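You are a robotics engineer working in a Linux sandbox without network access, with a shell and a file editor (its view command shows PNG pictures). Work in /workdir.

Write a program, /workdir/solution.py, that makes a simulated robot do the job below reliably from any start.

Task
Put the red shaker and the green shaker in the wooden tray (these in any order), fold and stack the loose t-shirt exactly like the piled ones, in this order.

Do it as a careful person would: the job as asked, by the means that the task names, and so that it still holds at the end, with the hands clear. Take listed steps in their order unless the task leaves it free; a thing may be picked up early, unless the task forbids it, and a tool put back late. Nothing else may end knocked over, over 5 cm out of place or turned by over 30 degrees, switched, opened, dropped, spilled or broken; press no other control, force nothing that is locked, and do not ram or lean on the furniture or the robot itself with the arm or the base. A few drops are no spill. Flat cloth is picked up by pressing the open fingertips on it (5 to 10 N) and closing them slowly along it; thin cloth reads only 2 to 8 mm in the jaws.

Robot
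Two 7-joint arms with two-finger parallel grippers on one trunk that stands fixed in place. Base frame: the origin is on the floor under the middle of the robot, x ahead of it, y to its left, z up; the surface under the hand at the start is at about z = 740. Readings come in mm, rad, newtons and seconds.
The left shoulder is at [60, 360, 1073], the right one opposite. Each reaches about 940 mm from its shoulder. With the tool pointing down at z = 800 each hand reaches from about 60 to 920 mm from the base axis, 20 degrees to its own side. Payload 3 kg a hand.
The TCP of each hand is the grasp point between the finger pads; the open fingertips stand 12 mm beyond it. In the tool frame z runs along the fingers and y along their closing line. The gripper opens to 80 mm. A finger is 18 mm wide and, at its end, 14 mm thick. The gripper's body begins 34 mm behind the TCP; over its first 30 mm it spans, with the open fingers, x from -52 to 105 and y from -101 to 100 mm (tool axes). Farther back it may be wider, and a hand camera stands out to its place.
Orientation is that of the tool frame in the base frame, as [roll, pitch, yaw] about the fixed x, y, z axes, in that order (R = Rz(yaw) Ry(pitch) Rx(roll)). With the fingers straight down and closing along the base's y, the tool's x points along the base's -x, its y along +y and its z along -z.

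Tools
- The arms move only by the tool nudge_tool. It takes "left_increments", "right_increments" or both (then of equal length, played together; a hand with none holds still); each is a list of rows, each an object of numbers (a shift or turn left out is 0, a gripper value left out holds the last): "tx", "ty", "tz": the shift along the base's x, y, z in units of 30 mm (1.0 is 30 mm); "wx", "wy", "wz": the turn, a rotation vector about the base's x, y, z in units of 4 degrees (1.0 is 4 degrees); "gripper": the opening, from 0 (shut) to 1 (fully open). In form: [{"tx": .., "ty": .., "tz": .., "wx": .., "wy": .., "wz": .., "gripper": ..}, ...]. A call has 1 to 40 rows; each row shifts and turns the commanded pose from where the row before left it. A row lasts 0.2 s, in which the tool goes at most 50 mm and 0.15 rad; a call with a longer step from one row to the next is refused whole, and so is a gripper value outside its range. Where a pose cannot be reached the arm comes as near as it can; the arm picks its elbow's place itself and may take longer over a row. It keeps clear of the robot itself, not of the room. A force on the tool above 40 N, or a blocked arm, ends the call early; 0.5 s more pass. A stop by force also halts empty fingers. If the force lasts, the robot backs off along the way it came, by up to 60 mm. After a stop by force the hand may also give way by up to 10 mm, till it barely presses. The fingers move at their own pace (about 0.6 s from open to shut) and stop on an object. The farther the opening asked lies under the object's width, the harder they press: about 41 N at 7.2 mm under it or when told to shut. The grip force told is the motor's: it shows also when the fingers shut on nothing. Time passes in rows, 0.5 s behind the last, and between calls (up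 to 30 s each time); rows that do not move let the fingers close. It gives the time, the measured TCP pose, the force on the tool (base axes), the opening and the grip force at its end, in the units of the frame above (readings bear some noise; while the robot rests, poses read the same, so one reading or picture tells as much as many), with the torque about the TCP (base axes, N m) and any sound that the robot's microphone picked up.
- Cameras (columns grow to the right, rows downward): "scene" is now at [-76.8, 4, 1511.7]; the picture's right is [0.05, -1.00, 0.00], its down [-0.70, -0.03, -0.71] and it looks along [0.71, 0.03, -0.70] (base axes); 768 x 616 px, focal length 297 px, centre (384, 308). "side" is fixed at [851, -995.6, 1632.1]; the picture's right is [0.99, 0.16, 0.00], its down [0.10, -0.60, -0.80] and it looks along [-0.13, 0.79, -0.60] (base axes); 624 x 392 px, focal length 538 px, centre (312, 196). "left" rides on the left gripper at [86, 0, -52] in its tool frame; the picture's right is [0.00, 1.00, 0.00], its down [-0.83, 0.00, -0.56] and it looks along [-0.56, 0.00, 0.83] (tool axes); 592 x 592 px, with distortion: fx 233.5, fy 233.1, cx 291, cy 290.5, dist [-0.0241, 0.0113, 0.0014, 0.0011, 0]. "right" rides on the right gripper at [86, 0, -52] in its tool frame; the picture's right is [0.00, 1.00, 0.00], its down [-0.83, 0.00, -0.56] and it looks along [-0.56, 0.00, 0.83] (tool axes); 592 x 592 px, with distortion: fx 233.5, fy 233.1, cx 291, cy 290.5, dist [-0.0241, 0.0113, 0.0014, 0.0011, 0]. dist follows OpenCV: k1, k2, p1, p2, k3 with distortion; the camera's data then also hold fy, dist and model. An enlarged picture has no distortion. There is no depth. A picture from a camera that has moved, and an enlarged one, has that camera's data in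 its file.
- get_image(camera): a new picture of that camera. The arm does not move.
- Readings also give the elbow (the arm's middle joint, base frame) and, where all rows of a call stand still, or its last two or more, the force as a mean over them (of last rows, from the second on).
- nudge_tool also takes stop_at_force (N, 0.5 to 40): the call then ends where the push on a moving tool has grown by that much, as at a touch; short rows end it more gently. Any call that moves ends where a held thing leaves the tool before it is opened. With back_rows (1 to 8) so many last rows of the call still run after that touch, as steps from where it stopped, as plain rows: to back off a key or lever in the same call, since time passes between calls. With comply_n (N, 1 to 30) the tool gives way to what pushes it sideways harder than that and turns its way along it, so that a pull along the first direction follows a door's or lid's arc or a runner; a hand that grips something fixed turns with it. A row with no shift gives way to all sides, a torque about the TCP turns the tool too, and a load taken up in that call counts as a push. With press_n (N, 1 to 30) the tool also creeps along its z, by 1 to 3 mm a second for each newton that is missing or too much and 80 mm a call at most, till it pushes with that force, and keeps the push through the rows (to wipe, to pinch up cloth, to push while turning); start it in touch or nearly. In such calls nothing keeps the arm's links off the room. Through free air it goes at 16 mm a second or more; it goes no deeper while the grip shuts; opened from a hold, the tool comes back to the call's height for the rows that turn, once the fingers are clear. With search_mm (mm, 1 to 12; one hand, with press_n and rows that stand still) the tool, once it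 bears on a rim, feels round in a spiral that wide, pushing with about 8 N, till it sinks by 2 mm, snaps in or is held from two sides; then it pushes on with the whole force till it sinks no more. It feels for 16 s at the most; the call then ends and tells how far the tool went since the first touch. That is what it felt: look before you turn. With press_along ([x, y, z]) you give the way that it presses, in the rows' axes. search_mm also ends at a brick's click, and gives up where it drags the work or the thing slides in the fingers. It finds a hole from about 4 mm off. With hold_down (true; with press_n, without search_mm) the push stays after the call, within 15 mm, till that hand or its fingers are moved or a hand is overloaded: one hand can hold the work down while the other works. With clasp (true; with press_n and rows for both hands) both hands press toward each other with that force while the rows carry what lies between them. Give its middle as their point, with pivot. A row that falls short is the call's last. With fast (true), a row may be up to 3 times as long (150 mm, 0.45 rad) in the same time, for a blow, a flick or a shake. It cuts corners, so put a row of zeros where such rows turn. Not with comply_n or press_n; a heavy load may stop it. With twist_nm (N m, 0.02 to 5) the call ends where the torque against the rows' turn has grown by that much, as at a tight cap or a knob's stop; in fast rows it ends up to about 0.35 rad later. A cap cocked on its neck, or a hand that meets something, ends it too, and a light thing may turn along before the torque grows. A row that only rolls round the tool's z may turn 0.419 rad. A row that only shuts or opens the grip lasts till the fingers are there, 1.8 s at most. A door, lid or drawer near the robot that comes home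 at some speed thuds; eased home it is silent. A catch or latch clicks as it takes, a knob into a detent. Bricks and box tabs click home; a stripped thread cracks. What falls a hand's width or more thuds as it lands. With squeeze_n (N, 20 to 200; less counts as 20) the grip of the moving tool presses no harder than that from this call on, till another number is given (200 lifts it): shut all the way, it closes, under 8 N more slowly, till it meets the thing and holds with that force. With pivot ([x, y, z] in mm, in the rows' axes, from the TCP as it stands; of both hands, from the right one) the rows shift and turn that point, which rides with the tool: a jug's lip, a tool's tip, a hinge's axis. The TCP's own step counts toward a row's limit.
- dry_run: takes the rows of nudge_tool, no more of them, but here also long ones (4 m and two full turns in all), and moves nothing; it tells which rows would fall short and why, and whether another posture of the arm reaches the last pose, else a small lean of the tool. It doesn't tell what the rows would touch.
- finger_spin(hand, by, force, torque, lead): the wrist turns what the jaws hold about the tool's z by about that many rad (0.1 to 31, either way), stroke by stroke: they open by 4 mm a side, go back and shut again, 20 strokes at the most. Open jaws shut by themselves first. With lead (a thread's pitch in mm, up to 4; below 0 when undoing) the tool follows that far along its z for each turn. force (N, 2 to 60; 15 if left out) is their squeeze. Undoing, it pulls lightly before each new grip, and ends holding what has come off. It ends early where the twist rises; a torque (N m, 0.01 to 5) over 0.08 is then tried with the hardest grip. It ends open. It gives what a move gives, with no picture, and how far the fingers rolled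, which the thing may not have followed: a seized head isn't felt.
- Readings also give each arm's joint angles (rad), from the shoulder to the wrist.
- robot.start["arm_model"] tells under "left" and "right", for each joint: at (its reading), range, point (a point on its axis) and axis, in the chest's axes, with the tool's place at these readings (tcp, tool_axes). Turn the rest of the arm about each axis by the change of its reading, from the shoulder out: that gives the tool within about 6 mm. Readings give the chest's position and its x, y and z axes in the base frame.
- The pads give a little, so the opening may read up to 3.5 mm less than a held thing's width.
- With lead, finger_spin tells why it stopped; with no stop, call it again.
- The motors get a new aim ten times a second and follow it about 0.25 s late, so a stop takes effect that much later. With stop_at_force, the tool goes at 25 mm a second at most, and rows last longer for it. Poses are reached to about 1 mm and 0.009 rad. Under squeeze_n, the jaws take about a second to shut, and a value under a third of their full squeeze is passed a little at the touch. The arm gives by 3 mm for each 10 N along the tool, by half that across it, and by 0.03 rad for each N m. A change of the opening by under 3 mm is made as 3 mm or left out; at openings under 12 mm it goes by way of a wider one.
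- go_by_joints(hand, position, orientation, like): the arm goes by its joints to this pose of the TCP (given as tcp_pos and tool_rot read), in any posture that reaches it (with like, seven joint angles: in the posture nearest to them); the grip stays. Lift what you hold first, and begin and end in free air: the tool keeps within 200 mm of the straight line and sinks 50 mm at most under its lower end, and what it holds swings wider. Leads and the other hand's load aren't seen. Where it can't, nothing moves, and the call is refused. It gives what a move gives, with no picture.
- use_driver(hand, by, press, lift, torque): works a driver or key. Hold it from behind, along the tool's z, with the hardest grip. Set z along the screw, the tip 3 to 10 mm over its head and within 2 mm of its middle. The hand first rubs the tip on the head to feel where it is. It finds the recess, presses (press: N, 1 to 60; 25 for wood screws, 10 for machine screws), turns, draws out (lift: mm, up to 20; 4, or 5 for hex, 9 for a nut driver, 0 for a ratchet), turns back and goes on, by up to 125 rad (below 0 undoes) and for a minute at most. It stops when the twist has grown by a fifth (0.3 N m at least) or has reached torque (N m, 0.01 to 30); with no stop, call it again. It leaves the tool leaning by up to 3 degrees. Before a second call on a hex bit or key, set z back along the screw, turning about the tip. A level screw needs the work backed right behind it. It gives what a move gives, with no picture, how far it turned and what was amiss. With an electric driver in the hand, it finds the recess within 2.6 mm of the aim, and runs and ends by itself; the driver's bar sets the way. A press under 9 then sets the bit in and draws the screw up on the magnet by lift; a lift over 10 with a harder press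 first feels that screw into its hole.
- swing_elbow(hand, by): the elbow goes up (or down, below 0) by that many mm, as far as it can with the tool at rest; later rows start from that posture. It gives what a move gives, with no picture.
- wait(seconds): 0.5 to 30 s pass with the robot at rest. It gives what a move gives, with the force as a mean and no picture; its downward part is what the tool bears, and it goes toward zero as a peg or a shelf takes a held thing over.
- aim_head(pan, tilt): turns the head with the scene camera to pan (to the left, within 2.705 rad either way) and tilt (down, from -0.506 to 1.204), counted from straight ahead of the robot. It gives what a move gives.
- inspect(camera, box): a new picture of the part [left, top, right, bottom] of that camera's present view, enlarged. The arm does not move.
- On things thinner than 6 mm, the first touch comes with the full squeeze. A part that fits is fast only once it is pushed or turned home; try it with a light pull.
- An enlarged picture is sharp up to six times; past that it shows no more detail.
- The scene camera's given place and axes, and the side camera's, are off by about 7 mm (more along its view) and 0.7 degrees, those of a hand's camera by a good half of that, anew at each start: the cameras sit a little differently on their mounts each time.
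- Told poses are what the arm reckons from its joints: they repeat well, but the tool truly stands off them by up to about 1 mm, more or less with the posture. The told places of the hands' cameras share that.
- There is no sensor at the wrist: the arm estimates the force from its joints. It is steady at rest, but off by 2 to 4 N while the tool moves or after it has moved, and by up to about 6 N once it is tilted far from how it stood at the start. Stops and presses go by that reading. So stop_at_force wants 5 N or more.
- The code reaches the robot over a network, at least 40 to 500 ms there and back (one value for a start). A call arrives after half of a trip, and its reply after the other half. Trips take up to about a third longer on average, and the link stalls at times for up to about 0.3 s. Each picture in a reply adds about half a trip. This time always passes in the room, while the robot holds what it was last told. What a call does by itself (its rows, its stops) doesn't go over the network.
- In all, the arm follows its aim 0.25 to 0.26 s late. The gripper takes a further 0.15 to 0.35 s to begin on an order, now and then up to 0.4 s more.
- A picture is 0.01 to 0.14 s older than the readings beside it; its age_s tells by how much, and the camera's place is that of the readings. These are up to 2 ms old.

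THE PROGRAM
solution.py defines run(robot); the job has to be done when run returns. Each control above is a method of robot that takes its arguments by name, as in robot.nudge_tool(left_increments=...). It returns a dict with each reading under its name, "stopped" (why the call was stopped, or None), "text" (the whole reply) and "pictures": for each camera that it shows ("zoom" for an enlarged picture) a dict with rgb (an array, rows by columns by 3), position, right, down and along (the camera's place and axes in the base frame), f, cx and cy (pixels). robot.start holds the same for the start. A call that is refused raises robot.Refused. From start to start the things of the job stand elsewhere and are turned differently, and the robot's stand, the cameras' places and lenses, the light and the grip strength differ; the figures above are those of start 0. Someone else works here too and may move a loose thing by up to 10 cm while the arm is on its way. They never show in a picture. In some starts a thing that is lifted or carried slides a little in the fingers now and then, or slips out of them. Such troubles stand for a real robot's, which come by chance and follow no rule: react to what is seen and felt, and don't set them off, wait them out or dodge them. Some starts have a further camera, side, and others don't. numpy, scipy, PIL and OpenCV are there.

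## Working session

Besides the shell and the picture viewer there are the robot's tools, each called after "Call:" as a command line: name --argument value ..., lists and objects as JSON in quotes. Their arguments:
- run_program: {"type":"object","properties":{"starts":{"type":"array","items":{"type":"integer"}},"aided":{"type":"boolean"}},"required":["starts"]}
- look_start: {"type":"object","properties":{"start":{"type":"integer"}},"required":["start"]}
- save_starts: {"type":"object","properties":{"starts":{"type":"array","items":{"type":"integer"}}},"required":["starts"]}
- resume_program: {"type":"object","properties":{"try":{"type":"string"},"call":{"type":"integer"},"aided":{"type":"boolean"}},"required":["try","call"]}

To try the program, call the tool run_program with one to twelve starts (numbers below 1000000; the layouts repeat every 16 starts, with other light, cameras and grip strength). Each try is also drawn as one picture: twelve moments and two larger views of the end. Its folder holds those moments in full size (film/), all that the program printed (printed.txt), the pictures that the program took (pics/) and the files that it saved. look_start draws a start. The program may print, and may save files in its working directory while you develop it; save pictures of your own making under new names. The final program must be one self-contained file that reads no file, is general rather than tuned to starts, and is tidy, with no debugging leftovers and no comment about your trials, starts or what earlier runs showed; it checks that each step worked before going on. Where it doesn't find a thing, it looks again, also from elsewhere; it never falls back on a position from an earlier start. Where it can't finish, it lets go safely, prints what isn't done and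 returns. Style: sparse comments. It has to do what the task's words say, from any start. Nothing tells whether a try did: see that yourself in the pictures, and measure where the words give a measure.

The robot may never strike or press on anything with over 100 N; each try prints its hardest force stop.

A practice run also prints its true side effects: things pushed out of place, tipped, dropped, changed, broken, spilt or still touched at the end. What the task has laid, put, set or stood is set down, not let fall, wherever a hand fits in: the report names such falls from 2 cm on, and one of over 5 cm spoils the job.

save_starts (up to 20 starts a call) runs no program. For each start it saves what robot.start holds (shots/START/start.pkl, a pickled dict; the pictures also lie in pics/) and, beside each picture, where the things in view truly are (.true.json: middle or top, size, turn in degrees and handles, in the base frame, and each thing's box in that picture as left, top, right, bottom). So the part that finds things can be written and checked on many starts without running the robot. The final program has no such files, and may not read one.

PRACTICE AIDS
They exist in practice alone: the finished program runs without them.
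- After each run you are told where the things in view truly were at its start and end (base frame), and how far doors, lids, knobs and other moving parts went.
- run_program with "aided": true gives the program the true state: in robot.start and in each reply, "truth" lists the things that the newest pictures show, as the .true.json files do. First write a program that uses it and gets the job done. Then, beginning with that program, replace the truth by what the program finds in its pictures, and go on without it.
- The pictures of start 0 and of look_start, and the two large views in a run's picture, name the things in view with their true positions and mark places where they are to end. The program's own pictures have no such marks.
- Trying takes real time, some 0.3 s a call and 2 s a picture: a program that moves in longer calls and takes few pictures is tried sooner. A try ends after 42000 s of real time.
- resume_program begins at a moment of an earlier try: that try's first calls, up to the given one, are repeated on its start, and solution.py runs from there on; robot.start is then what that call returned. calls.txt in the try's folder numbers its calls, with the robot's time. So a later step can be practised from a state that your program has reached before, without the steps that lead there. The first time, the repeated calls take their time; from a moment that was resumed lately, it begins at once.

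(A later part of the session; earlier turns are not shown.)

```bash
cd /workdir; cat src/a_core.py src/a2_calib.py
```

```text
"""Puts two egg shakers in a tray, then spreads, folds and stacks a t-shirt."""
import copy
import math
import re
import pickle, time, traceback  # DEV

import cv2
import numpy as np
from scipy import ndimage, optimize, spatial
from scipy.spatial.transform import Rotation

HANDS = ('left', 'right')
SIDE = {'left': 1.0, 'right': -1.0}
OTHER = {'left': 'right', 'right': 'left'}
FINGERTIP = 12.0
FULL_OPENING = 80.0
ROW_TIME, ROW_SHIFT, ROW_TURN = 0.2, 48.0, 0.145
ARM_LENGTH, HAND_LENGTH, WRIST_OFFSET = 719.0, 207.0, 88.0
COMPASS = np.array([(math.cos(a), math.sin(a)) for a in np.linspace(0, 2 * math.pi, 48, endpoint=False)])
HAND_CAMERA = (86.0, 0.0, -52.0)
HAND_HULL = np.array([(x, y, z) for x in (-52, 45) for y in (-101, -50, 0, 50, 101) for z in (-34, -110)]
                     + [(x, y, z) for x, z in ((85, -34), (108, -50), (108, -80)) for y in (-25, 25)]
                     + [(x, y, -280) for x in (-60, 60) for y in (-60, 60)], float)


class Trouble(Exception):
    """A step did not work out."""


def unit(v):
    v = np.asarray(v, float)
    return v / max(np.linalg.norm(v), 1e-9)


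def heading(angle):
    return np.array([math.cos(angle), math.sin(angle)])


def angle_of(v):
    return math.atan2(v[1], v[0])


def leftward(v):
    return np.array([-v[1], v[0]])


def wrap(angle, period=2 * math.pi):
    return (angle + period / 2) % period - period / 2


def pose(xy, z, yaw=0.0, lean=(0.0, 0.0)):
    """Fingers down, closing along y turned by yaw, then leant so that they point towards lean (rad)."""
    return np.array([xy[0], xy[1], z, yaw, lean[0], lean[1]], float)


def shifted(p, xy=(0.0, 0.0), z=0.0):
    return p + np.array([xy[0], xy[1], z, 0.0, 0.0, 0.0])


def rotation(p):
    return (Rotation.from_rotvec([p[5], -p[4], 0.0]) * Rotation.from_euler('z', p[3])
            * Rotation.from_euler('y', math.pi))


# ---------------------------------------------------------------- arms

class Arms:
    """Plays paths of poses on both arms and keeps track of what they were told."""

    def __init__(self, robot):
        self.robot = robot
        self.state = dict(robot.start)
        chest = np.array(self.state['chest position'])
        self.shoulder = {h: chest + np.array(robot.start['arm_model'][h]['point'][0]) for h in HANDS}
        self.aim = {h: self.measured(h, 0.0) for h in HANDS}
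        self.shut = dict.fromkeys(HANDS, False)
        self.mounts = {}

    def note(self, reply):
        self.state.update(reply)
        return reply

    def opening(self, hand):
        return self.state[hand + '_opening']

    def force(self, hand):
        return np.array(self.state[hand + '_wrist_force'])

    def measured(self, hand, near_yaw):
        turn = Rotation.from_euler('xyz', self.state[hand + '_tool_rot'])
        along = turn.apply([0, 0, 1])
        lean = unit(along[:2]) * math.acos(np.clip(-along[2], -1, 1))
        upright = Rotation.from_rotvec([lean[1], -lean[0], 0.0]).inv() * turn
        yaw = near_yaw + wrap(angle_of(upright.apply([-1, 0, 0])) - near_yaw)
        tcp = self.state[hand + '_tcp_pos']
        return pose(tcp, tcp[2], yaw, lean)

    def bearing(self, hand, xy):
        return angle_of(np.asarray(xy[:2]) - self.shoulder[hand][:2])

    def slack(self, hand, p):
        """By how many mm the arm is longer than it needs to be for this pose."""
        along = rotation(p).apply([0, 0, 1])
        back = self.shoulder[hand] - (p[:3] - HAND_LENGTH * along)
        wrist = back - WRIST_OFFSET * unit(back - (back @ along) * along)
        return ARM_LENGTH - np.linalg.norm(wrist)

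    def yaw_near(self, hand, xy, yaw, wanted, period=math.pi):
        """The yaw equal to the given one (modulo period) that the wrist allows, nearest to the wanted."""
        middle = self.bearing(hand, xy) - SIDE[hand] * 0.785
        options = [middle + wrap(yaw - middle, period) + k * period for k in (-1, 0, 1)]
        return min(options, key=lambda y: abs(y - wanted) + 100 * max(0.0, abs(y - middle) - 2.6))

    def plan(self, steps):
        """Cuts steps into steps of one row. A step holds poses under 'left' and 'right',
        openings (mm) under 'grip', and a 'speed' or a number of 'rows'."""
        now = {h: self.aim[h] for h in HANDS if any(h in s or h in s.get('grip', ()) for s in steps)}
        path = []
        for step in steps:
            goal = {h: step.get(h, p) for h, p in now.items()}
            shift = max(np.linalg.norm(goal[h][:3] - p[:3]) for h, p in now.items())
            per_row = min(ROW_SHIFT, step.get('speed', math.inf) * ROW_TIME)
            count = max(step.get('rows', 1), math.ceil(shift / per_row - 1e-6))
            count = max(count, math.ceil(max(np.abs(goal[h] - p)[3:].max() for h, p in now.items()) / ROW_TURN - 1e-6))
            while max(self.row_turn(p, goal[h], count) for h, p in now.items()) > ROW_TURN + 0.003:
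                count += 1
            for k in range(1, count + 1):
                path.append({h: p + (goal[h] - p) * k / count for h, p in now.items()})
            path[-count]['grip'] = step.get('grip', {})
            now = goal
        return path

    def rows(self, path):
        rows = {}
        for hand in (h for h in HANDS if h in path[0]):
            poses = [self.aim[hand]] + [step[hand] for step in path]
            rows[hand + '_increments'] = [self.row(a, b) for a, b in zip(poses, poses[1:])]
            for row, step in zip(rows[hand + '_increments'], path):
                if hand in step.get('grip', ()):
                    row['gripper'] = min(1.0, step['grip'][hand] / FULL_OPENING)
        return rows

    def feasible(self, *steps):
        try:
            text = self.robot.dry_run(**self.rows(self.plan(steps)[:40]))['text']
        except self.robot.Refused:
            return False
        log('dry', text[:300])  # DEV
        return 'short by' not in text

    def arrived(self, hand, p, within=5.0):
        found = self.measured(hand, p[3])
        return np.linalg.norm(found[:3] - p[:3]) < within and np.abs(found[3:] - p[3:]).max() < within / 50

    def play(self, *steps, **options):
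        """Gives the reason if the robot stopped on the way. Past a row that falls short, it goes on."""
        path = self.plan(steps)
        while path:
            lead = self.plan(path[:1])
            part = (lead + path[1:])[:40]
            reply = self.note(self.robot.nudge_tool(**self.rows(part), **options))
            short = re.search(r'as far as the arm can: rows? (\d+)', reply['text'])
            done = min(int(short.group(1)), len(part)) if short else len(part)
            for step in part[:done]:
                self.shut.update({h: opening == 0 for h, opening in step.get('grip', {}).items()})
            for hand in (h for h in HANDS if h in part[0]):
                told = part[done - 1][hand]
                if short or reply['stopped'] or np.abs(told - self.measured(hand, told[3]))[:3].max() > 6: log(hand, 'told', told, 'off', self.measured(hand, told[3]) - told, (reply['stopped'] or '')[:110], [l[60:] for l in reply['text'].split('\n') if 'reach' in l and hand in l[:6]])  # DEV
                astray = short or reply['stopped'] or 'press_n' in options or not self.arrived(hand, told, 3)
                self.aim[hand] = self.measured(hand, told[3]) if astray else told
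            if reply['stopped']:
                return reply['stopped']
            path = path[max(1, done - len(lead) + 1):]
        return None

    def posture(self, hand, p, splay):
        """Roughly the joint angles for a pose with the elbow up, swung outward by splay."""
        bearing, reach = self.bearing(hand, p), np.linalg.norm(p[:2] - self.shoulder[hand][:2])
        upright = [-SIDE[hand] * bearing, np.interp(reach, [360, 800], [-0.6, 0.8]), 0.0,
                   np.interp(reach, [360, 560, 800], [2.5, 2.1, 1.0]), 0.0, 1.1, SIDE[hand] * (p[3] - bearing)]
        return upright + splay * np.array([1.15, 0.0, -1.0, 0.0, -0.65, 0.0, 0.55])

    def travel(self, hand, p, splay=0.0):
        """Goes to a pose in free air by the joints, which leaves them room for the moves that follow."""
        try:
            self.note(self.robot.go_by_joints(hand=hand, position=p[:3].tolist(),
                                              orientation=rotation(p).as_euler('xyz').tolist(),
                                              like=self.posture(hand, p, splay).tolist()))
        except self.robot.Refused as e:
            log('travel refused', hand, p, e)  # DEV
            self.play({hand: p})
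            return
        log('travel', hand, p, np.array(self.state[hand + '_joint angles']), self.state['stopped'] or '', self.measured(hand, p[3]) - p)  # DEV
        self.aim[hand] = p if self.arrived(hand, p, 3) else self.measured(hand, p[3])

    @staticmethod
    def row(a, b):
        turn = np.degrees((rotation(b) * rotation(a).inv()).as_rotvec()) / 4
        values = [*((b[:3] - a[:3]) / 30), *turn]
        return {k: float(v) for k, v in zip(('tx', 'ty', 'tz', 'wx', 'wy', 'wz'), values) if abs(v) > 1e-7}

    @staticmethod
    def row_turn(a, b, count):
        turns = [rotation(a + (b - a) * k / count) for k in range(count + 1)]
        return max((q * p.inv()).magnitude() for p, q in zip(turns, turns[1:]))

    def picture(self, camera, box=None):
        if box is None:
            reply = self.robot.get_image(camera=camera)
        else:
            reply = self.robot.inspect(camera=camera, box=[int(round(v)) for v in box])
        data = self.note(reply)['pictures'][camera if box is None else 'zoom']
        keep(self, data, camera)  # DEV
        return Picture(data).corrected(self.mounts.get(camera, np.zeros(6)))


# ---------------------------------------------------------------- pictures

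class Picture:
    """A camera picture with its geometry and its colours, balanced on the grey things in it."""

    def __init__(self, data):
        self.rgb = np.asarray(data['rgb'])
        self.origin = np.array(data['position'], float)
        self.axes = np.array([data['right'], data['down'], data['along']], float)
        self.focal = np.array([data['f'], data.get('fy', data['f'])], float)
        self.centre = np.array([data['cx'], data['cy']], float)
        self.dist = np.array(data.get('dist', [0.0] * 5), float)
        self.size = np.array(self.rgb.shape[1::-1])
        level = np.log(cv2.GaussianBlur(self.rgb.astype(np.float32), (0, 0), 0.8) + 6)
        warm, blueless = level[..., 0] - level[..., 1], level[..., 1] - level[..., 2]
        grey = (np.hypot(warm, blueless) < 0.22) & (self.rgb.max(2) < 235) & (self.rgb.min(2) > 30)
        if grey.sum() > 500:
            warm, blueless = warm - np.median(warm[grey]), blueless - np.median(blueless[grey])
        self.warm, self.blueless, self.light = warm, blueless, level.mean(2)

    def corrected(self, error):
        picture = copy.copy(self)
        picture.origin = self.origin + error[:3] @ self.axes
        picture.axes = Rotation.from_rotvec(error[3:]).as_matrix() @ self.axes
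        return picture

    def upright(self):
        """The same picture in a frame in which a plane that faces the robot is level: x up, z towards the robot."""
        turn, picture = np.array([[0, 0, -1], [0, 1, 0], [1, 0, 0]]), copy.copy(self)
        picture.origin, picture.axes = self.origin @ turn, self.axes @ turn
        return picture

    def colour(self, name):
        a, b = self.warm, self.blueless
        if name == 'red':
            return (a > 0.55) & (b < 0.5 * a - 0.05)
        if name == 'green':
            return (a < -0.25) & (b > 0.15)
        if name == 'yellow':
            glare = np.interp(self.rgb[..., 1], [190, 215, 238, 250], [0.33, 0.22, 0.2, 0.09])
            return (b - a > glare) & (a > -0.1) & (self.rgb[..., 2] < 228)
        if name == 'print':
            return (a > 0.33) & (b < a + 0.05)
        if name == 'brown':
            return (a > 0.16) & (a < 0.8) & (b > 0.04) & (b < 1.3 * a + 0.1)
        return np.hypot(a, b) < 0.17

    def bend(self, q):
        k1, k2, p1, p2, k3 = self.dist
        x, y = q[..., 0], q[..., 1]
        r = np.minimum(x * x + y * y, 4.0)
        return np.stack([x * k + 2 * p1 * x * y + p2 * (r + 2 * x * x),
                         y * k + p1 * (r + 2 * y * y) + 2 * p2 * x * y], -1)

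    def project(self, points):
        local = (np.asarray(points, float) - self.origin) @ self.axes.T
        return self.bend(local[..., :2] / np.maximum(local[..., 2:], 1e-3)) * self.focal + self.centre

    def rays(self, pixels):
        bent = (np.asarray(pixels, float) - self.centre) / self.focal
        q = bent.copy()
        for _ in range(5):
            q += bent - self.bend(q)
        return np.concatenate([q, np.ones_like(q[..., :1])], -1) @ self.axes

    def on_level(self, pixels, z):
        rays = self.rays(pixels)
        reach = (z - self.origin[2]) / np.minimum(rays[..., 2:], -1e-3)
        return self.origin[:2] + rays[..., :2] * reach

    def onto_level(self, points, z):
        """Where points in space seem to lie on the level z."""
        away = np.asarray(points, float) - self.origin
        return self.origin[:2] + away[..., :2] * (z - self.origin[2]) / away[..., 2:]

    def box_round(self, points):
        pixels = self.project(points)
        return [*np.clip(pixels.min(0), 0, self.size - 9), *np.clip(pixels.max(0), 8, self.size - 1)]

    def blobs(self, mask, z, least=20):
        """The outlines of a mask's patches, in the picture and on the level z."""
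        mask = cv2.morphologyEx(mask.astype(np.uint8), cv2.MORPH_OPEN, np.ones((3, 3), np.uint8))
        found = cv2.findContours(mask, cv2.RETR_EXTERNAL, cv2.CHAIN_APPROX_NONE)[0]
        return [Blob(self, c[:, 0], z) for c in found if cv2.contourArea(c) >= least]


class Blob:
    def __init__(self, picture, pixels, z):
        self.picture, self.pixels, self.z = picture, pixels, z
        self.outline = picture.on_level(pixels, z)
        points = self.outline.astype(np.float32)
        moments = cv2.moments(points)
        self.area = max(abs(moments['m00']), 1e-6)
        self.centre = np.array([moments['m10'], moments['m01']]) / (moments['m00'] or 1e-6)
        self.solidity = self.area / max(cv2.contourArea(cv2.convexHull(points)), 1e-6)
        self.whole = bool(pixels.min() > 0 and (pixels.max(0) < picture.size - 1).all())

    def filled(self):
        mask = np.zeros(self.picture.rgb.shape[:2], np.uint8)
        return cv2.fillPoly(mask, [self.pixels], 1)

    def share_inside(self, mask):
        hull = cv2.fillPoly(np.zeros(mask.shape, np.uint8), [cv2.convexHull(self.pixels)], 1)
        return mask[hull > 0].mean()

    def share_around(self, mask):
        inner = cv2.dilate(self.filled(), np.ones((7, 7), np.uint8))
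        return mask[cv2.dilate(inner, np.ones((7, 7), np.uint8)) > inner].mean()

    def misfit(self, points):
        """By how much the hull of points in space seems to stand out from the outline, all round."""
        return (self.picture.onto_level(points, self.z) @ COMPASS.T).max(0) - (self.outline @ COMPASS.T).max(0)

    def fit(self, model, guess):
        """Fits the hull of model(parameters) to the outline; gives them and the misfit."""
        result = optimize.least_squares(lambda v: self.misfit(model(v)), guess, loss='soft_l1', f_scale=1.5,
                                        max_nfev=40)
        return result.x, float(np.sqrt(np.mean(result.fun ** 2)))


def placed(local, xy, angle, z=0.0):
    """Points given along and across a direction, put at xy."""
    local = np.asarray(local, float)
    world = local.copy()
    world[..., :2] = xy + local[..., :1] * heading(angle) + local[..., 1:2] * leftward(heading(angle))
    world[..., 2:] += z
    return world


def relative(points, xy, angle):
    away = np.asarray(points, float)[..., :2] - xy
    return np.stack([away @ heading(angle), away @ leftward(heading(angle))], -1)


# ---------------------------------------------------------------- camera calibration

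class Grid:
    """A map of a level surface, x along its rows' index and y along its columns'."""

    def __init__(self, low, high, cell):
        self.low, self.cell = np.asarray(low, float), cell
        self.shape = tuple(np.ceil((np.asarray(high) - low) / cell).astype(int))
        self.xy = self.place(np.stack(np.indices(self.shape), -1))

    def place(self, index):
        return self.low + np.asarray(index) * self.cell

    def index(self, xy):
        return (np.asarray(xy)[..., :2] - self.low) / self.cell

    def points(self, z):
        return np.dstack([self.xy, np.full(self.shape, z)])

    def sample(self, picture, image, z):
        pixels = picture.project(self.points(z)).astype(np.float32)
        return cv2.remap(image.astype(np.float32), pixels[..., 0], pixels[..., 1], cv2.INTER_LINEAR)

    def at(self, image, xy, outside=0.0):
        index = np.moveaxis(self.index(xy), -1, 0)
        return ndimage.map_coordinates(image, index, np.float32, order=1, cval=outside)

    def fill(self, polygon):
        corners = np.round(self.index(polygon)[:, ::-1] * 16).astype(np.int32)
        return cv2.fillPoly(np.zeros(self.shape, np.uint8), [corners], 1, shift=4) > 0


def texture_map(picture, grid, z, on_hand):
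    """The picture's fine texture seen from above, and where it can be trusted."""
    usable = np.ones(picture.light.shape, np.float32)
    if on_hand:
        usable[int(picture.centre[1] + 0.22 * picture.focal[1]):] = 0
    away = grid.points(z) - picture.origin
    steep = -away[..., 2] > 0.5 * np.linalg.norm(away, axis=-1)
    valid = (grid.sample(picture, usable, z) > 0.99) & steep & (away @ picture.axes[2] > 50)
    light = grid.sample(picture, picture.light, z)
    fine = cv2.GaussianBlur(light, (0, 0), 0.8) - cv2.GaussianBlur(light, (0, 0), 4)
    return fine, cv2.erode(valid.astype(np.uint8), np.ones((31, 31), np.uint8), borderValue=0)


def matches(grid, first, second, search, half=12):
    """Places of the same small patches in two texture maps."""
    (a, valid_a), (b, valid_b) = first, second
    both = valid_a & valid_b
    rim = half + search + 1
    both[:rim] = both[-rim:] = both[:, :rim] = both[:, -rim:] = 0
    corners = cv2.goodFeaturesToTrack(np.tanh(a * 25), 70, 0.02, 14, mask=both, blockSize=9)
    pairs = []
    for j, i in [] if corners is None else corners[:, 0].astype(int):
        patch = a[i - half:i + half + 1, j - half:j + half + 1]
        area = b[i - rim + 1:i + rim, j - rim + 1:j + rim]
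        score = cv2.matchTemplate(area, patch, cv2.TM_CCOEFF_NORMED)
        k, m = np.unravel_index(score.argmax(), score.shape)
        if score[k, m] < 0.7 or not (0 < k < 2 * search and 0 < m < 2 * search):
            continue
        lines = score[k - 1:k + 2, m], score[k, m - 1:m + 2]
        fraction = [0.5 * (s[0] - s[2]) / min(s[0] - 2 * s[1] + s[2], -1e-6) for s in lines]
        pairs.append([grid.place([i, j]), grid.place(np.array([i + k, j + m]) - search + fraction)])
    return np.array(pairs).reshape(-1, 2, 2)


def sight_lines(views, grid, table, search):
    """Pairs of views, and the rays (in each camera's own axes) along which they see the same patch."""
    maps = [texture_map(p, grid, table, name in HANDS) for name, p in views]
    which, local = [], []
    for i in range(len(views)):
        for j in range(i):
            for pair in matches(grid, maps[i], maps[j], search):
                which.append((i, j))
                local.append([views[k][1].axes @ unit(np.append(xy, table) - views[k][1].origin)
                              for k, xy in zip((i, j), pair)])
    return np.array(which), np.array(local)


def calibrate(views, grid, table):
    """Each camera's mounting error (mm and rad, in its own axes), from rays that have to meet."""
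    names = sorted({name for name, _ in views})
    spread = np.array([[3.0, 3.0, 4.0, 0.006, 0.006, 0.006] if n in HANDS else [7, 7, 10, 0.012, 0.012, 0.012]
                       for n in names])

    def mounts(v):
        return dict(zip(names, v.reshape(-1, 6) * spread))

    def corrected(v):
        return [(name, p.corrected(mounts(v)[name])) for name, p in views]

    def gaps(v):
        pictures = [p for _, p in corrected(v)]
        origins, axes = np.array([p.origin for p in pictures])[which], np.array([p.axes for p in pictures])[which]
        rays = np.einsum('nki,nkij->nkj', local, axes)
        hits = origins[..., :2] + rays[..., :2] * (table - origins[..., 2:]) / rays[..., 2:]
        across = np.cross(rays[:, 0], rays[:, 1])
        across /= np.linalg.norm(across, axis=1, keepdims=True)
        return np.sum((origins[:, 0] - origins[:, 1]) * across, 1), hits[:, 0] - hits[:, 1]

    def residuals(v):
        gap, offset = gaps(v)
        return np.concatenate([meet * gap / 1.5, (flat[:, None] * offset / 2).ravel(), v])

    v = np.zeros(spread.size)
    for search, scales in ((34, ((10, 0), (6, 0), (3, 0), (1.5, 0), (1, 6), (1, 3))),
                           (16, ((3, 0), (1.5, 6), (1, 3), (0.7, 2), (0.7, 1.2), (0.7, 1.2)))):
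        which, local = sight_lines(corrected(v), grid, table, search)
        for scale, level in scales if len(which) >= 40 else ():
            gap, offset = gaps(v)
            meet = 1 / (1 + (gap / scale) ** 2)
            flat = 1 / (1 + np.sum(offset ** 2, 1) / level ** 2) if level else np.zeros(len(gap))
            v = optimize.least_squares(residuals, v, max_nfev=4).x
    gap, offset = gaps(v); log('calib', len(gap), 'meet', (np.abs(gap) < 1).sum(), 'flat', (np.linalg.norm(offset, axis=1) < 1.5).sum(), v)  # DEV
    return mounts(v)
```

```bash
cd /workdir; cat src/b_shakers.py src/c_bench.py
```

```text
# ---------------------------------------------------------------- shakers

EGG_RADIUS, EGG_HALF_LENGTH, EGG_GRIP_ABOVE = 21.0, 27.5, 4.0
TRAY_HEIGHT, TRAY_WALL = 35.0, 5.0
BALL = np.array([[math.cos(a), math.sin(a) * math.cos(b), math.sin(a) * math.sin(b)]
                 for a in np.linspace(0, math.pi, 17) for b in np.linspace(0, 2 * math.pi, 24, endpoint=False)])


def find_egg(picture, colour, table, near=None):
    """The patch of that colour which has a shaker's size and does not lie on cloth."""
    best, best_cost = None, 1.0
    yellow = picture.colour('yellow')
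    for blob in picture.blobs(picture.colour(colour), table + EGG_RADIUS):
        slant = -unit(np.append(blob.centre, blob.z) - picture.origin)[2]
        size = blob.area * slant / (math.pi * EGG_RADIUS * (EGG_RADIUS + EGG_HALF_LENGTH) / 2)
        if not (0.3 < size < 1.6 and blob.whole and slant > 0.4) or blob.share_around(yellow) > 0.5:
            continue
        on_table = blob.share_around(picture.colour('grey') | picture.colour('brown') | yellow)
        cost = abs(math.log(size)) * 0.6 + 2 * (1 - blob.solidity) + (1 - on_table)
        if near is not None:
            cost += max(0.0, np.linalg.norm(blob.centre - near) - 130) / 200
        if cost < best_cost:
            best, best_cost = blob, cost
    return best


def fit_egg(blob):
    """The middle of a lying egg's thickest part and the direction of its long axis."""
    def model(v):
        points = BALL * [EGG_HALF_LENGTH, EGG_RADIUS, EGG_RADIUS] * v[3]
        points[:, 0] += v[4] * (np.abs(points[:, 0]) / EGG_HALF_LENGTH - 1)
        return placed(points, v[:2], v[2], blob.z)

    v, _ = min((blob.fit(model, [*blob.centre, a, 1.0, 0.0]) for a in (0.0, 1.05, 2.1)), key=lambda r: r[1])
    return v[:2] - 0.5 * np.clip(v[4], -4, 4) * heading(v[2]), v[2]


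class Tray:
    def __init__(self, blob, table):
        corner = 14.0
        arcs = np.array([heading(a) for a in np.linspace(0.01, 2 * math.pi + 0.01, 32, endpoint=False)])

        def model(v):
            rings = [np.sign(arcs) * (v[3:5] - corner - inset) + corner * arcs for inset in (0.0, 4.0)]
            points = [np.column_stack([r, np.full(len(r), z)]) for r, z in zip(rings, (TRAY_HEIGHT, 0.0))]
            return placed(np.vstack(points), v[:2], v[2], table)

        centre, sides, degrees = cv2.minAreaRect(blob.outline.astype(np.float32))
        v, self.misfit = blob.fit(model, [*centre, math.radians(degrees), sides[0] / 2, sides[1] / 2])
        self.centre, self.angle, self.half = v[:2], v[2], v[3:5]
        if self.half[0] < self.half[1]:
            self.angle, self.half = self.angle + math.pi / 2, self.half[::-1]

    def room(self, points):
        """How far points lie inside the walls."""
        return (self.half - TRAY_WALL - np.abs(relative(points, self.centre, self.angle))).min(-1)


def find_tray(picture, table, near=None):
    grey, brown = picture.colour('grey'), picture.colour('brown')
    mask = brown | picture.colour('red') | picture.colour('green')
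    mask = cv2.morphologyEx(mask.astype(np.uint8), cv2.MORPH_CLOSE, np.ones((5, 5), np.uint8))
    trays = []
    for blob in picture.blobs(mask, table + TRAY_HEIGHT, least=100):
        if not (9000 < blob.area < 36000 and blob.solidity > 0.8 and blob.whole):
            continue
        if near is not None and np.linalg.norm(blob.centre - near) > 220:
            continue
        if blob.share_inside(brown) > 0.45 and blob.share_around(grey) > 0.55:
            trays.append(Tray(blob, table))
    trays = [t for t in trays if t.misfit < 5 and t.half[1] > 35]
    return min(trays, key=lambda t: t.misfit, default=None)


def egg_releases(bench, hand, tray, other):
    """Poses for setting an egg down in the tray, those first that leave it and the fingers most room."""
    arms = bench.arms
    ring = np.array([heading(a) for a in np.linspace(0, 2 * math.pi, 16, endpoint=False)])
    fingers = [(u, s * v) for u in (-13, 0, 13) for v in (24, 41) for s in (-1, 1)]
    footprint = np.vstack([ring * [EGG_HALF_LENGTH, EGG_RADIUS], 9 * ring[::4], fingers])
    grid = np.stack(np.meshgrid(np.arange(-48, 49, 3.0), np.arange(-30, 31, 3.0)), -1).reshape(-1, 2)
    offsets = placed(grid, np.zeros(2), tray.angle)
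    outward = arms.bearing(hand, tray.centre)
    farther = offsets @ heading(outward)
    options = []
    for way in outward + np.radians(np.arange(-90, 91, 7.5)):
        points = tray.centre + offsets[:, None] + placed(footprint, np.zeros(2), way)
        room = tray.room(points).min(1)
        if other is None:
            score = np.minimum(room, 5) + 0.12 * np.abs(grid[:, 0]) + 0.06 * farther
        else:
            apart = np.linalg.norm(points - other, axis=-1).min(1) - EGG_RADIUS - 3
            score = np.minimum(np.minimum(room, 6), 0.5 * apart + 2) + 0.02 * (room + apart)
        for degrees, camera_up in ((0, False), (8, False), (15, False), (20, True), (25, True), (30, True), (35, True)):
            if degrees and abs(way - outward) > 1.1 or camera_up and SIDE[hand] * (outward - way) > 0.14:
                continue
            lean = math.radians(degrees)
            resting = TRAY_WALL + math.hypot(EGG_RADIUS * math.cos(lean), EGG_HALF_LENGTH * math.sin(lean))
            p = pose(tray.centre - EGG_GRIP_ABOVE * math.sin(lean) * heading(way), 0.0,
                     way - camera_up * SIDE[hand] * math.pi, lean * heading(way))
            hull = rotation(p).apply(HAND_HULL)
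            p[2] = bench.table + max(resting + 2 + EGG_GRIP_ABOVE * math.cos(lean), TRAY_HEIGHT + 3 - hull[:, 2].min())
            possible = (arms.slack(hand, p) - farther > 4) & (p[0] + offsets[:, 0] + hull[:, 0].max() < bench.back)
            value = np.where(possible, score - 3 * lean - 0.5 * abs(way - outward), -np.inf)
            if value.max() > -12:
                options.append((value.max(), shifted(p, offsets[value.argmax()])))
    return [p for _, p in sorted(options, key=lambda o: -o[0])]


# ---------------------------------------------------------------- the work place

TABLE_THICKNESS, SILL_ROOM = 25.0, 65.0


class Bench:
    """The table and what is on it, as the robot has seen and felt it."""

    def __init__(self, robot):
        self.arms = Arms(robot)
        CLOCK[0] = self.arms  # DEV
        self.table = 740.0
        self.touch = {}
        self.pile_seen = self.middle = self.front = self.back = self.clear = None

    def parked(self, hand):
        return pose((330.0, 600.0 * SIDE[hand]), self.table + 380)

    def park(self):
        arms = self.arms
        if any(np.abs(arms.aim[h] - self.parked(h)).max() > 0.01 for h in HANDS):
            low = [h for h in HANDS if arms.aim[h][2] < self.table + 170]
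            rise = [{h: shifted(arms.aim[h], z=self.table + 170 - arms.aim[h][2]) for h in low}] if low else []
            arms.play(*rise, {h: self.parked(h) for h in HANDS})
        for hand in HANDS:
            elbow_aside = -0.9 < arms.state[hand + '_joint angles'][2] < -0.05
            if not (elbow_aside and arms.arrived(hand, self.parked(hand), 25)):
                arms.travel(hand, self.parked(hand), splay=0.35)

    def overview(self, left=520):
        """An enlarged head-camera picture of the working part of the table."""
        corners = [[*(self.middle + [dx, dy]), self.table] for dx in (-230, 400) for dy in (-400, left)]
        return self.arms.picture('scene', self.head_view.box_round(corners))

    def garments(self, picture):
        """The pile, which shows a print and is compact, and the loose shirt."""
        cloth = [b for b in picture.blobs(picture.colour('yellow'), self.table + 35, 100)
                 if 18000 < b.area < 250000 and b.share_around(picture.colour('grey')) > 0.4]
        printed = [b for b in cloth if b.solidity > 0.75 and b.share_inside(picture.colour('print')) > 0.03]
        pile = max(printed, key=lambda b: b.solidity, default=None)
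        loose = max((b for b in cloth if b is not pile), key=lambda b: b.area, default=None)
        return pile, loose

    def survey(self):
        """Turns the head to the work, calibrates the cameras, maps the free table and feels its height."""
        arms = self.arms
        self.park()
        for pan in (None, 0.0, 0.5, -0.5):
            if pan is not None:
                arms.note(arms.robot.aim_head(pan=pan, tilt=0.8))
            pile, loose = self.garments(arms.picture('scene', [150, 150, 618, 470]))
            if pile and loose:
                break
        else:
            raise Trouble('the pile and the loose t-shirt were not found')
        self.pile_seen, self.middle = pile.centre, (pile.centre + loose.centre) / 2
        arms.note(arms.robot.aim_head(pan=angle_of(self.middle + 100), tilt=0.8))
        self.head_view = arms.picture('scene')
        views = [('scene', self.overview())]
        for dx, dy, z, yaw, lean_x, lean_y in ((-90, 250, 250, 0, 0, 0), (-110, 230, 270, -0.7, -0.35, 0),
                                               (-30, 240, 210, -1.4, 0, 0.35), (30, 260, 260, -2.8, 0.3, 0)):
            arms.play({h: pose(self.middle + [dx, dy * SIDE[h]], self.table + z, yaw * SIDE[h],
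                               (lean_x, lean_y * SIDE[h])) for h in HANDS}, {'rows': 1})
            views += [(h, arms.picture(h)) for h in HANDS]
        arms.mounts = calibrate(views, Grid(self.middle - [320, 620], self.middle + [480, 780], 2.0), self.table)
        picture = views[0][1].corrected(arms.mounts['scene'])
        self.find_edges(picture)
        self.map_table(picture)
        for hand in HANDS:
            if not any(self.feel_table(hand, self.middle + [-60, aside * SIDE[hand]]) for aside in (100, 300, -100)):
                raise Trouble('the table top was not felt')
        log(self.touch)  # DEV

    def find_edges(self, picture):
        """The table's near edge, and how far the hands may go towards the wall and its sill."""
        grid = Grid(self.middle - [330, 100], self.middle + [620, 350], 2.0)
        x = grid.xy[:, 0, 0]
        floor = grid.sample(picture, picture.colour('brown'), self.table).mean(1) > 0.5
        foot = x[floor & (x < self.middle[0])].max(initial=x[0])
        self.front = foot + (foot - picture.origin[0]) * TABLE_THICKNESS / (picture.origin[2] - self.table)
        light = cv2.GaussianBlur(grid.sample(picture, picture.light, self.table), (0, 0), 1.5)
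        step = np.median(np.gradient(light, axis=0), 1)
        step = np.abs(step - ndimage.median_filter(step, 21)) * (x > self.front + 480) * (x < self.front + 680)
        self.back = x[np.argmax(step > 0.6 * step.max())] - SILL_ROOM
        log('front', self.front, 'back', self.back)  # DEV

    def map_table(self, picture):
        """How far each place of the table lies from things and edges."""
        grid = self.grid = Grid(self.middle - [330, 520], self.middle + [520, 800], 3.0)
        grey = grid.sample(picture, picture.colour('grey'), self.table) > 0.5
        light = cv2.GaussianBlur(grid.sample(picture, picture.light, self.table), (0, 0), 1.2)
        smooth = np.hypot(*np.gradient(light)) < 0.045
        labels, _ = ndimage.label(ndimage.binary_opening(grey & smooth, iterations=4))
        near = np.linalg.norm(grid.xy - self.middle, axis=-1) < 200
        bare = labels == np.bincount(labels[near & (labels > 0)]).argmax()
        specks, _ = ndimage.label(~bare)
        bare |= np.bincount(specks.ravel())[specks] < 80
        self.bare = bare
        self.clear = ndimage.distance_transform_edt(bare) * grid.cell
        cv2.imwrite('bare.png', bare[::-1, ::-1].astype(np.uint8) * 255)  # DEV

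    def free_spot(self, hands, wanted):
        """A bare place near the wanted one that these hands reach."""
        xy = self.grid.xy
        beyond = np.max([np.linalg.norm(xy - self.arms.shoulder[h][:2], axis=-1) for h in hands], 0) - 750
        score = np.minimum(self.clear, 95) - 0.1 * np.linalg.norm(xy - wanted, axis=-1) - 2 * np.maximum(beyond, 0)
        return xy[np.unravel_index(score.argmax(), score.shape)]

    def feel_table(self, hand, near):
        """Finds the told height at which this hand's fingertips just touch the table."""
        arms = self.arms
        xy = self.free_spot([hand], near)
        level = self.table + FINGERTIP
        arms.play({hand: pose(xy, level + 150), OTHER[hand]: self.parked(OTHER[hand]), 'grip': {hand: 30}},
                  {hand: pose(xy, level + 14)}, {'rows': 1})
        touched = arms.play({hand: pose(xy, level - 20), 'speed': 12}, stop_at_force=8)
        self.touch[hand] = arms.aim[hand][2]
        arms.play({hand: pose(xy, level + 150)})
        return touched and abs(self.touch[hand] - level) < 6

    def leant(self, hand, p, most=0.4, slack=10.0):
        """The pose, leant away from the shoulder as far as the reach asks for."""
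        outward = heading(self.arms.bearing(hand, p))
        for lean in np.arange(0, most + 0.01, 0.025):
            q = np.append(p[:4], p[4:] + lean * outward)
            if self.arms.slack(hand, q) >= slack:
                break
        return q


class ShakerStep:
    def __init__(self, bench):
        self.bench, self.arms = bench, bench.arms
        self.tray = None

    def look(self):
        """Where the shakers are, from the head or else from above with either hand."""
        bench, arms = self.bench, self.arms
        bench.park()
        eggs, tray = {}, None
        for camera, spot in (('scene', None), ('right', (60, -120)), ('left', (60, 200)), ('right', (120, -260))):
            if spot is None:
                picture = bench.overview()
                bench.map_table(picture)
            else:
                above = bench.leant(camera, pose(bench.middle + spot, bench.table + 300))
                arms.play({camera: above, OTHER[camera]: bench.parked(OTHER[camera]), 'grip': {camera: FULL_OPENING}})
                picture = arms.picture(camera)
            tray = tray or find_tray(picture, bench.table)
            for colour in ('red', 'green'):
                blob = find_egg(picture, colour, bench.table)
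                if blob is not None and colour not in eggs:
                    eggs[colour] = blob.centre
            if tray and len(eggs) == 2:
                break
        self.tray = tray or self.tray
        if self.tray is None:
            raise Trouble('the tray was not found')
        return eggs

    def run(self):
        """Gives the shakers that are not in the tray at the end."""
        for attempt in range(11):
            eggs = self.look()
            inside = [c for c, xy in eggs.items() if self.tray.room(xy) > -8]
            outside = sorted(set(eggs) - set(inside), key=lambda c: np.linalg.norm(eggs[c] - self.tray.centre))
            log('eggs', eggs, 'tray', self.tray.centre, self.tray.angle, 'inside', inside)  # DEV
            if not outside or attempt == 10:
                return [c for c in ('red', 'green') if c not in inside]
            self.move(outside[0], eggs[outside[0]], inside[0] if inside else None, eggs)

    def move(self, colour, xy, inside, eggs):
        bench, arms = self.bench, self.arms
        filler = min(HANDS, key=lambda h: np.linalg.norm(self.tray.centre - arms.shoulder[h][:2]))
        grasp = pose(xy, bench.table + EGG_RADIUS)
        direct = arms.slack(filler, grasp) > -25 or arms.slack(filler, grasp) > arms.slack(OTHER[filler], grasp)
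        hand = filler if direct else OTHER[filler]
        other = eggs[inside] if inside else None
        releases = egg_releases(bench, filler, self.tray, other)
        if not releases:
            raise Trouble('the tray is out of reach')
        if not self.pick(hand, colour, xy, releases[0][3] if direct else 0.0):
            return
        if direct:
            for release in self.aim_at_tray(hand, releases[0], inside, other)[:4]:
                if not self.holding(hand) or self.set_down(hand, release):
                    return
        self.put_down((xy + self.tray.centre) / 2)

    def holding(self, hand):
        return self.arms.shut[hand] and 30 < self.arms.opening(hand) < 58

    def put_down(self, near=None):
        """Sets what a hand still holds on a bare place that both hands reach."""
        bench = self.bench
        for hand in HANDS:
            for xy in (bench.middle if near is None else near, bench.middle - [100, 0], bench.middle + [-100, 200]):
                if self.holding(hand):
                    spot = bench.free_spot(HANDS, xy)
                    self.set_down(hand, pose(spot, bench.table + EGG_RADIUS + EGG_GRIP_ABOVE + 1,
                                             self.arms.yaw_near(hand, spot, 0.0, 0.0)))

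    def pick(self, hand, colour, xy, yaw):
        bench, arms = self.bench, self.arms
        above = bench.leant(hand, pose(xy, bench.table + 150))
        arms.play({hand: above, OTHER[hand]: bench.parked(OTHER[hand]), 'grip': {hand: FULL_OPENING}})
        grasp = None
        for _ in range(5):
            blob = find_egg(arms.picture(hand), colour, bench.table, xy)
            if blob is None:
                return False
            seen, axis = fit_egg(blob)
            settled = grasp is not None and np.linalg.norm(seen - xy) < 8 and abs(wrap(axis - yaw, math.pi)) < 0.3
            xy, yaw = seen, arms.yaw_near(hand, seen, axis, yaw)
            grasp = bench.leant(hand, pose(xy, bench.table + EGG_RADIUS + EGG_GRIP_ABOVE, yaw))
            if xy[0] + rotation(grasp).apply(HAND_HULL)[:, 0].max() > bench.back:
                yaw = grasp[3] = arms.yaw_near(hand, seen, axis, 0.0)
            grasp[:3] = np.append(xy, blob.z) - EGG_GRIP_ABOVE * rotation(grasp).apply([0, 0, 1])
            grasp[2] = max(grasp[2], bench.table + 15 + 46 * abs(rotation(grasp).apply([0, 1, 0])[2]))
            log('egg', colour, xy, axis, grasp)  # DEV
            if settled:
                break
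            arms.play({hand: shifted(grasp, z=95)})
        arms.play({hand: shifted(grasp, z=45), 'grip': {hand: 64}}, {hand: grasp, 'speed': 70})
        if not arms.arrived(hand, grasp, 8):
            return False
        arms.play({'grip': {hand: 0}}, {'rows': 2}, squeeze_n=25)
        log('gripped', arms.opening(hand), arms.state[hand + '_finger_force'])  # DEV
        if not self.holding(hand):
            arms.play({'grip': {hand: 64}})
            return False
        arms.play({hand: shifted(grasp, z=30), 'speed': 80}, {hand: shifted(grasp, z=85), 'speed': 150})
        return self.holding(hand)

    def aim_at_tray(self, hand, release, inside, other):
        """Carries the shaker to the tray and looks again where there is room in it."""
        bench, arms = self.bench, self.arms
        outward = arms.bearing(hand, release)
        camera_up = abs(release[3] - outward) > 1.8
        # The held shaker hides what lies on the side away from the camera.
        for short, height in ((135, 135), (250, 165)) if camera_up else ((30, 170), (-30, 220)):
            view = pose(self.tray.centre - short * heading(outward), bench.table + height,
                        outward - camera_up * SIDE[hand] * 3.0, (0.5 if camera_up else 0.35) * heading(outward))
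            arms.play({hand: bench.leant(hand, view), 'speed': 200})
            if not self.holding(hand):
                return []
            picture = arms.picture(hand)
            tray = find_tray(picture, bench.table, self.tray.centre)
            if tray is not None and np.abs(tray.half - self.tray.half).max() < 5:
                self.tray = tray
                break
            log('tray not seen well from the hand', tray and tray.half, self.tray.half)  # DEV
        blob = inside and find_egg(picture, inside, bench.table + TRAY_WALL, self.tray.centre)
        log('tray', self.tray.centre, self.tray.angle, self.tray.half, 'other', blob.centre if blob else other)  # DEV
        return egg_releases(bench, hand, self.tray, blob.centre if blob else other)

    def set_down(self, hand, release):
        """Opens the fingers only where the shaker is down; gives whether it let go."""
        arms = self.arms
        over = shifted(release, z=self.bench.table + 95 - release[2])
        way = [{hand: over, 'speed': 200}, {hand: shifted(release, z=42), 'speed': 80}]
        if not arms.feasible(*way, {hand: release}):
            return False
        if not arms.play(*way) and self.holding(hand):
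            arms.play({hand: release}, stop_at_force=7)
        log('release', release, 'at', arms.aim[hand] - release, arms.force(hand), arms.opening(hand))  # DEV
        down = arms.arrived(hand, release, 9)
        if down:
            arms.play({'grip': {hand: arms.opening(hand) + 9}}, {'rows': 2}, squeeze_n=200)
        arms.play({hand: shifted(arms.aim[hand], z=45), 'speed': 70}, {hand: over})
        return down
```

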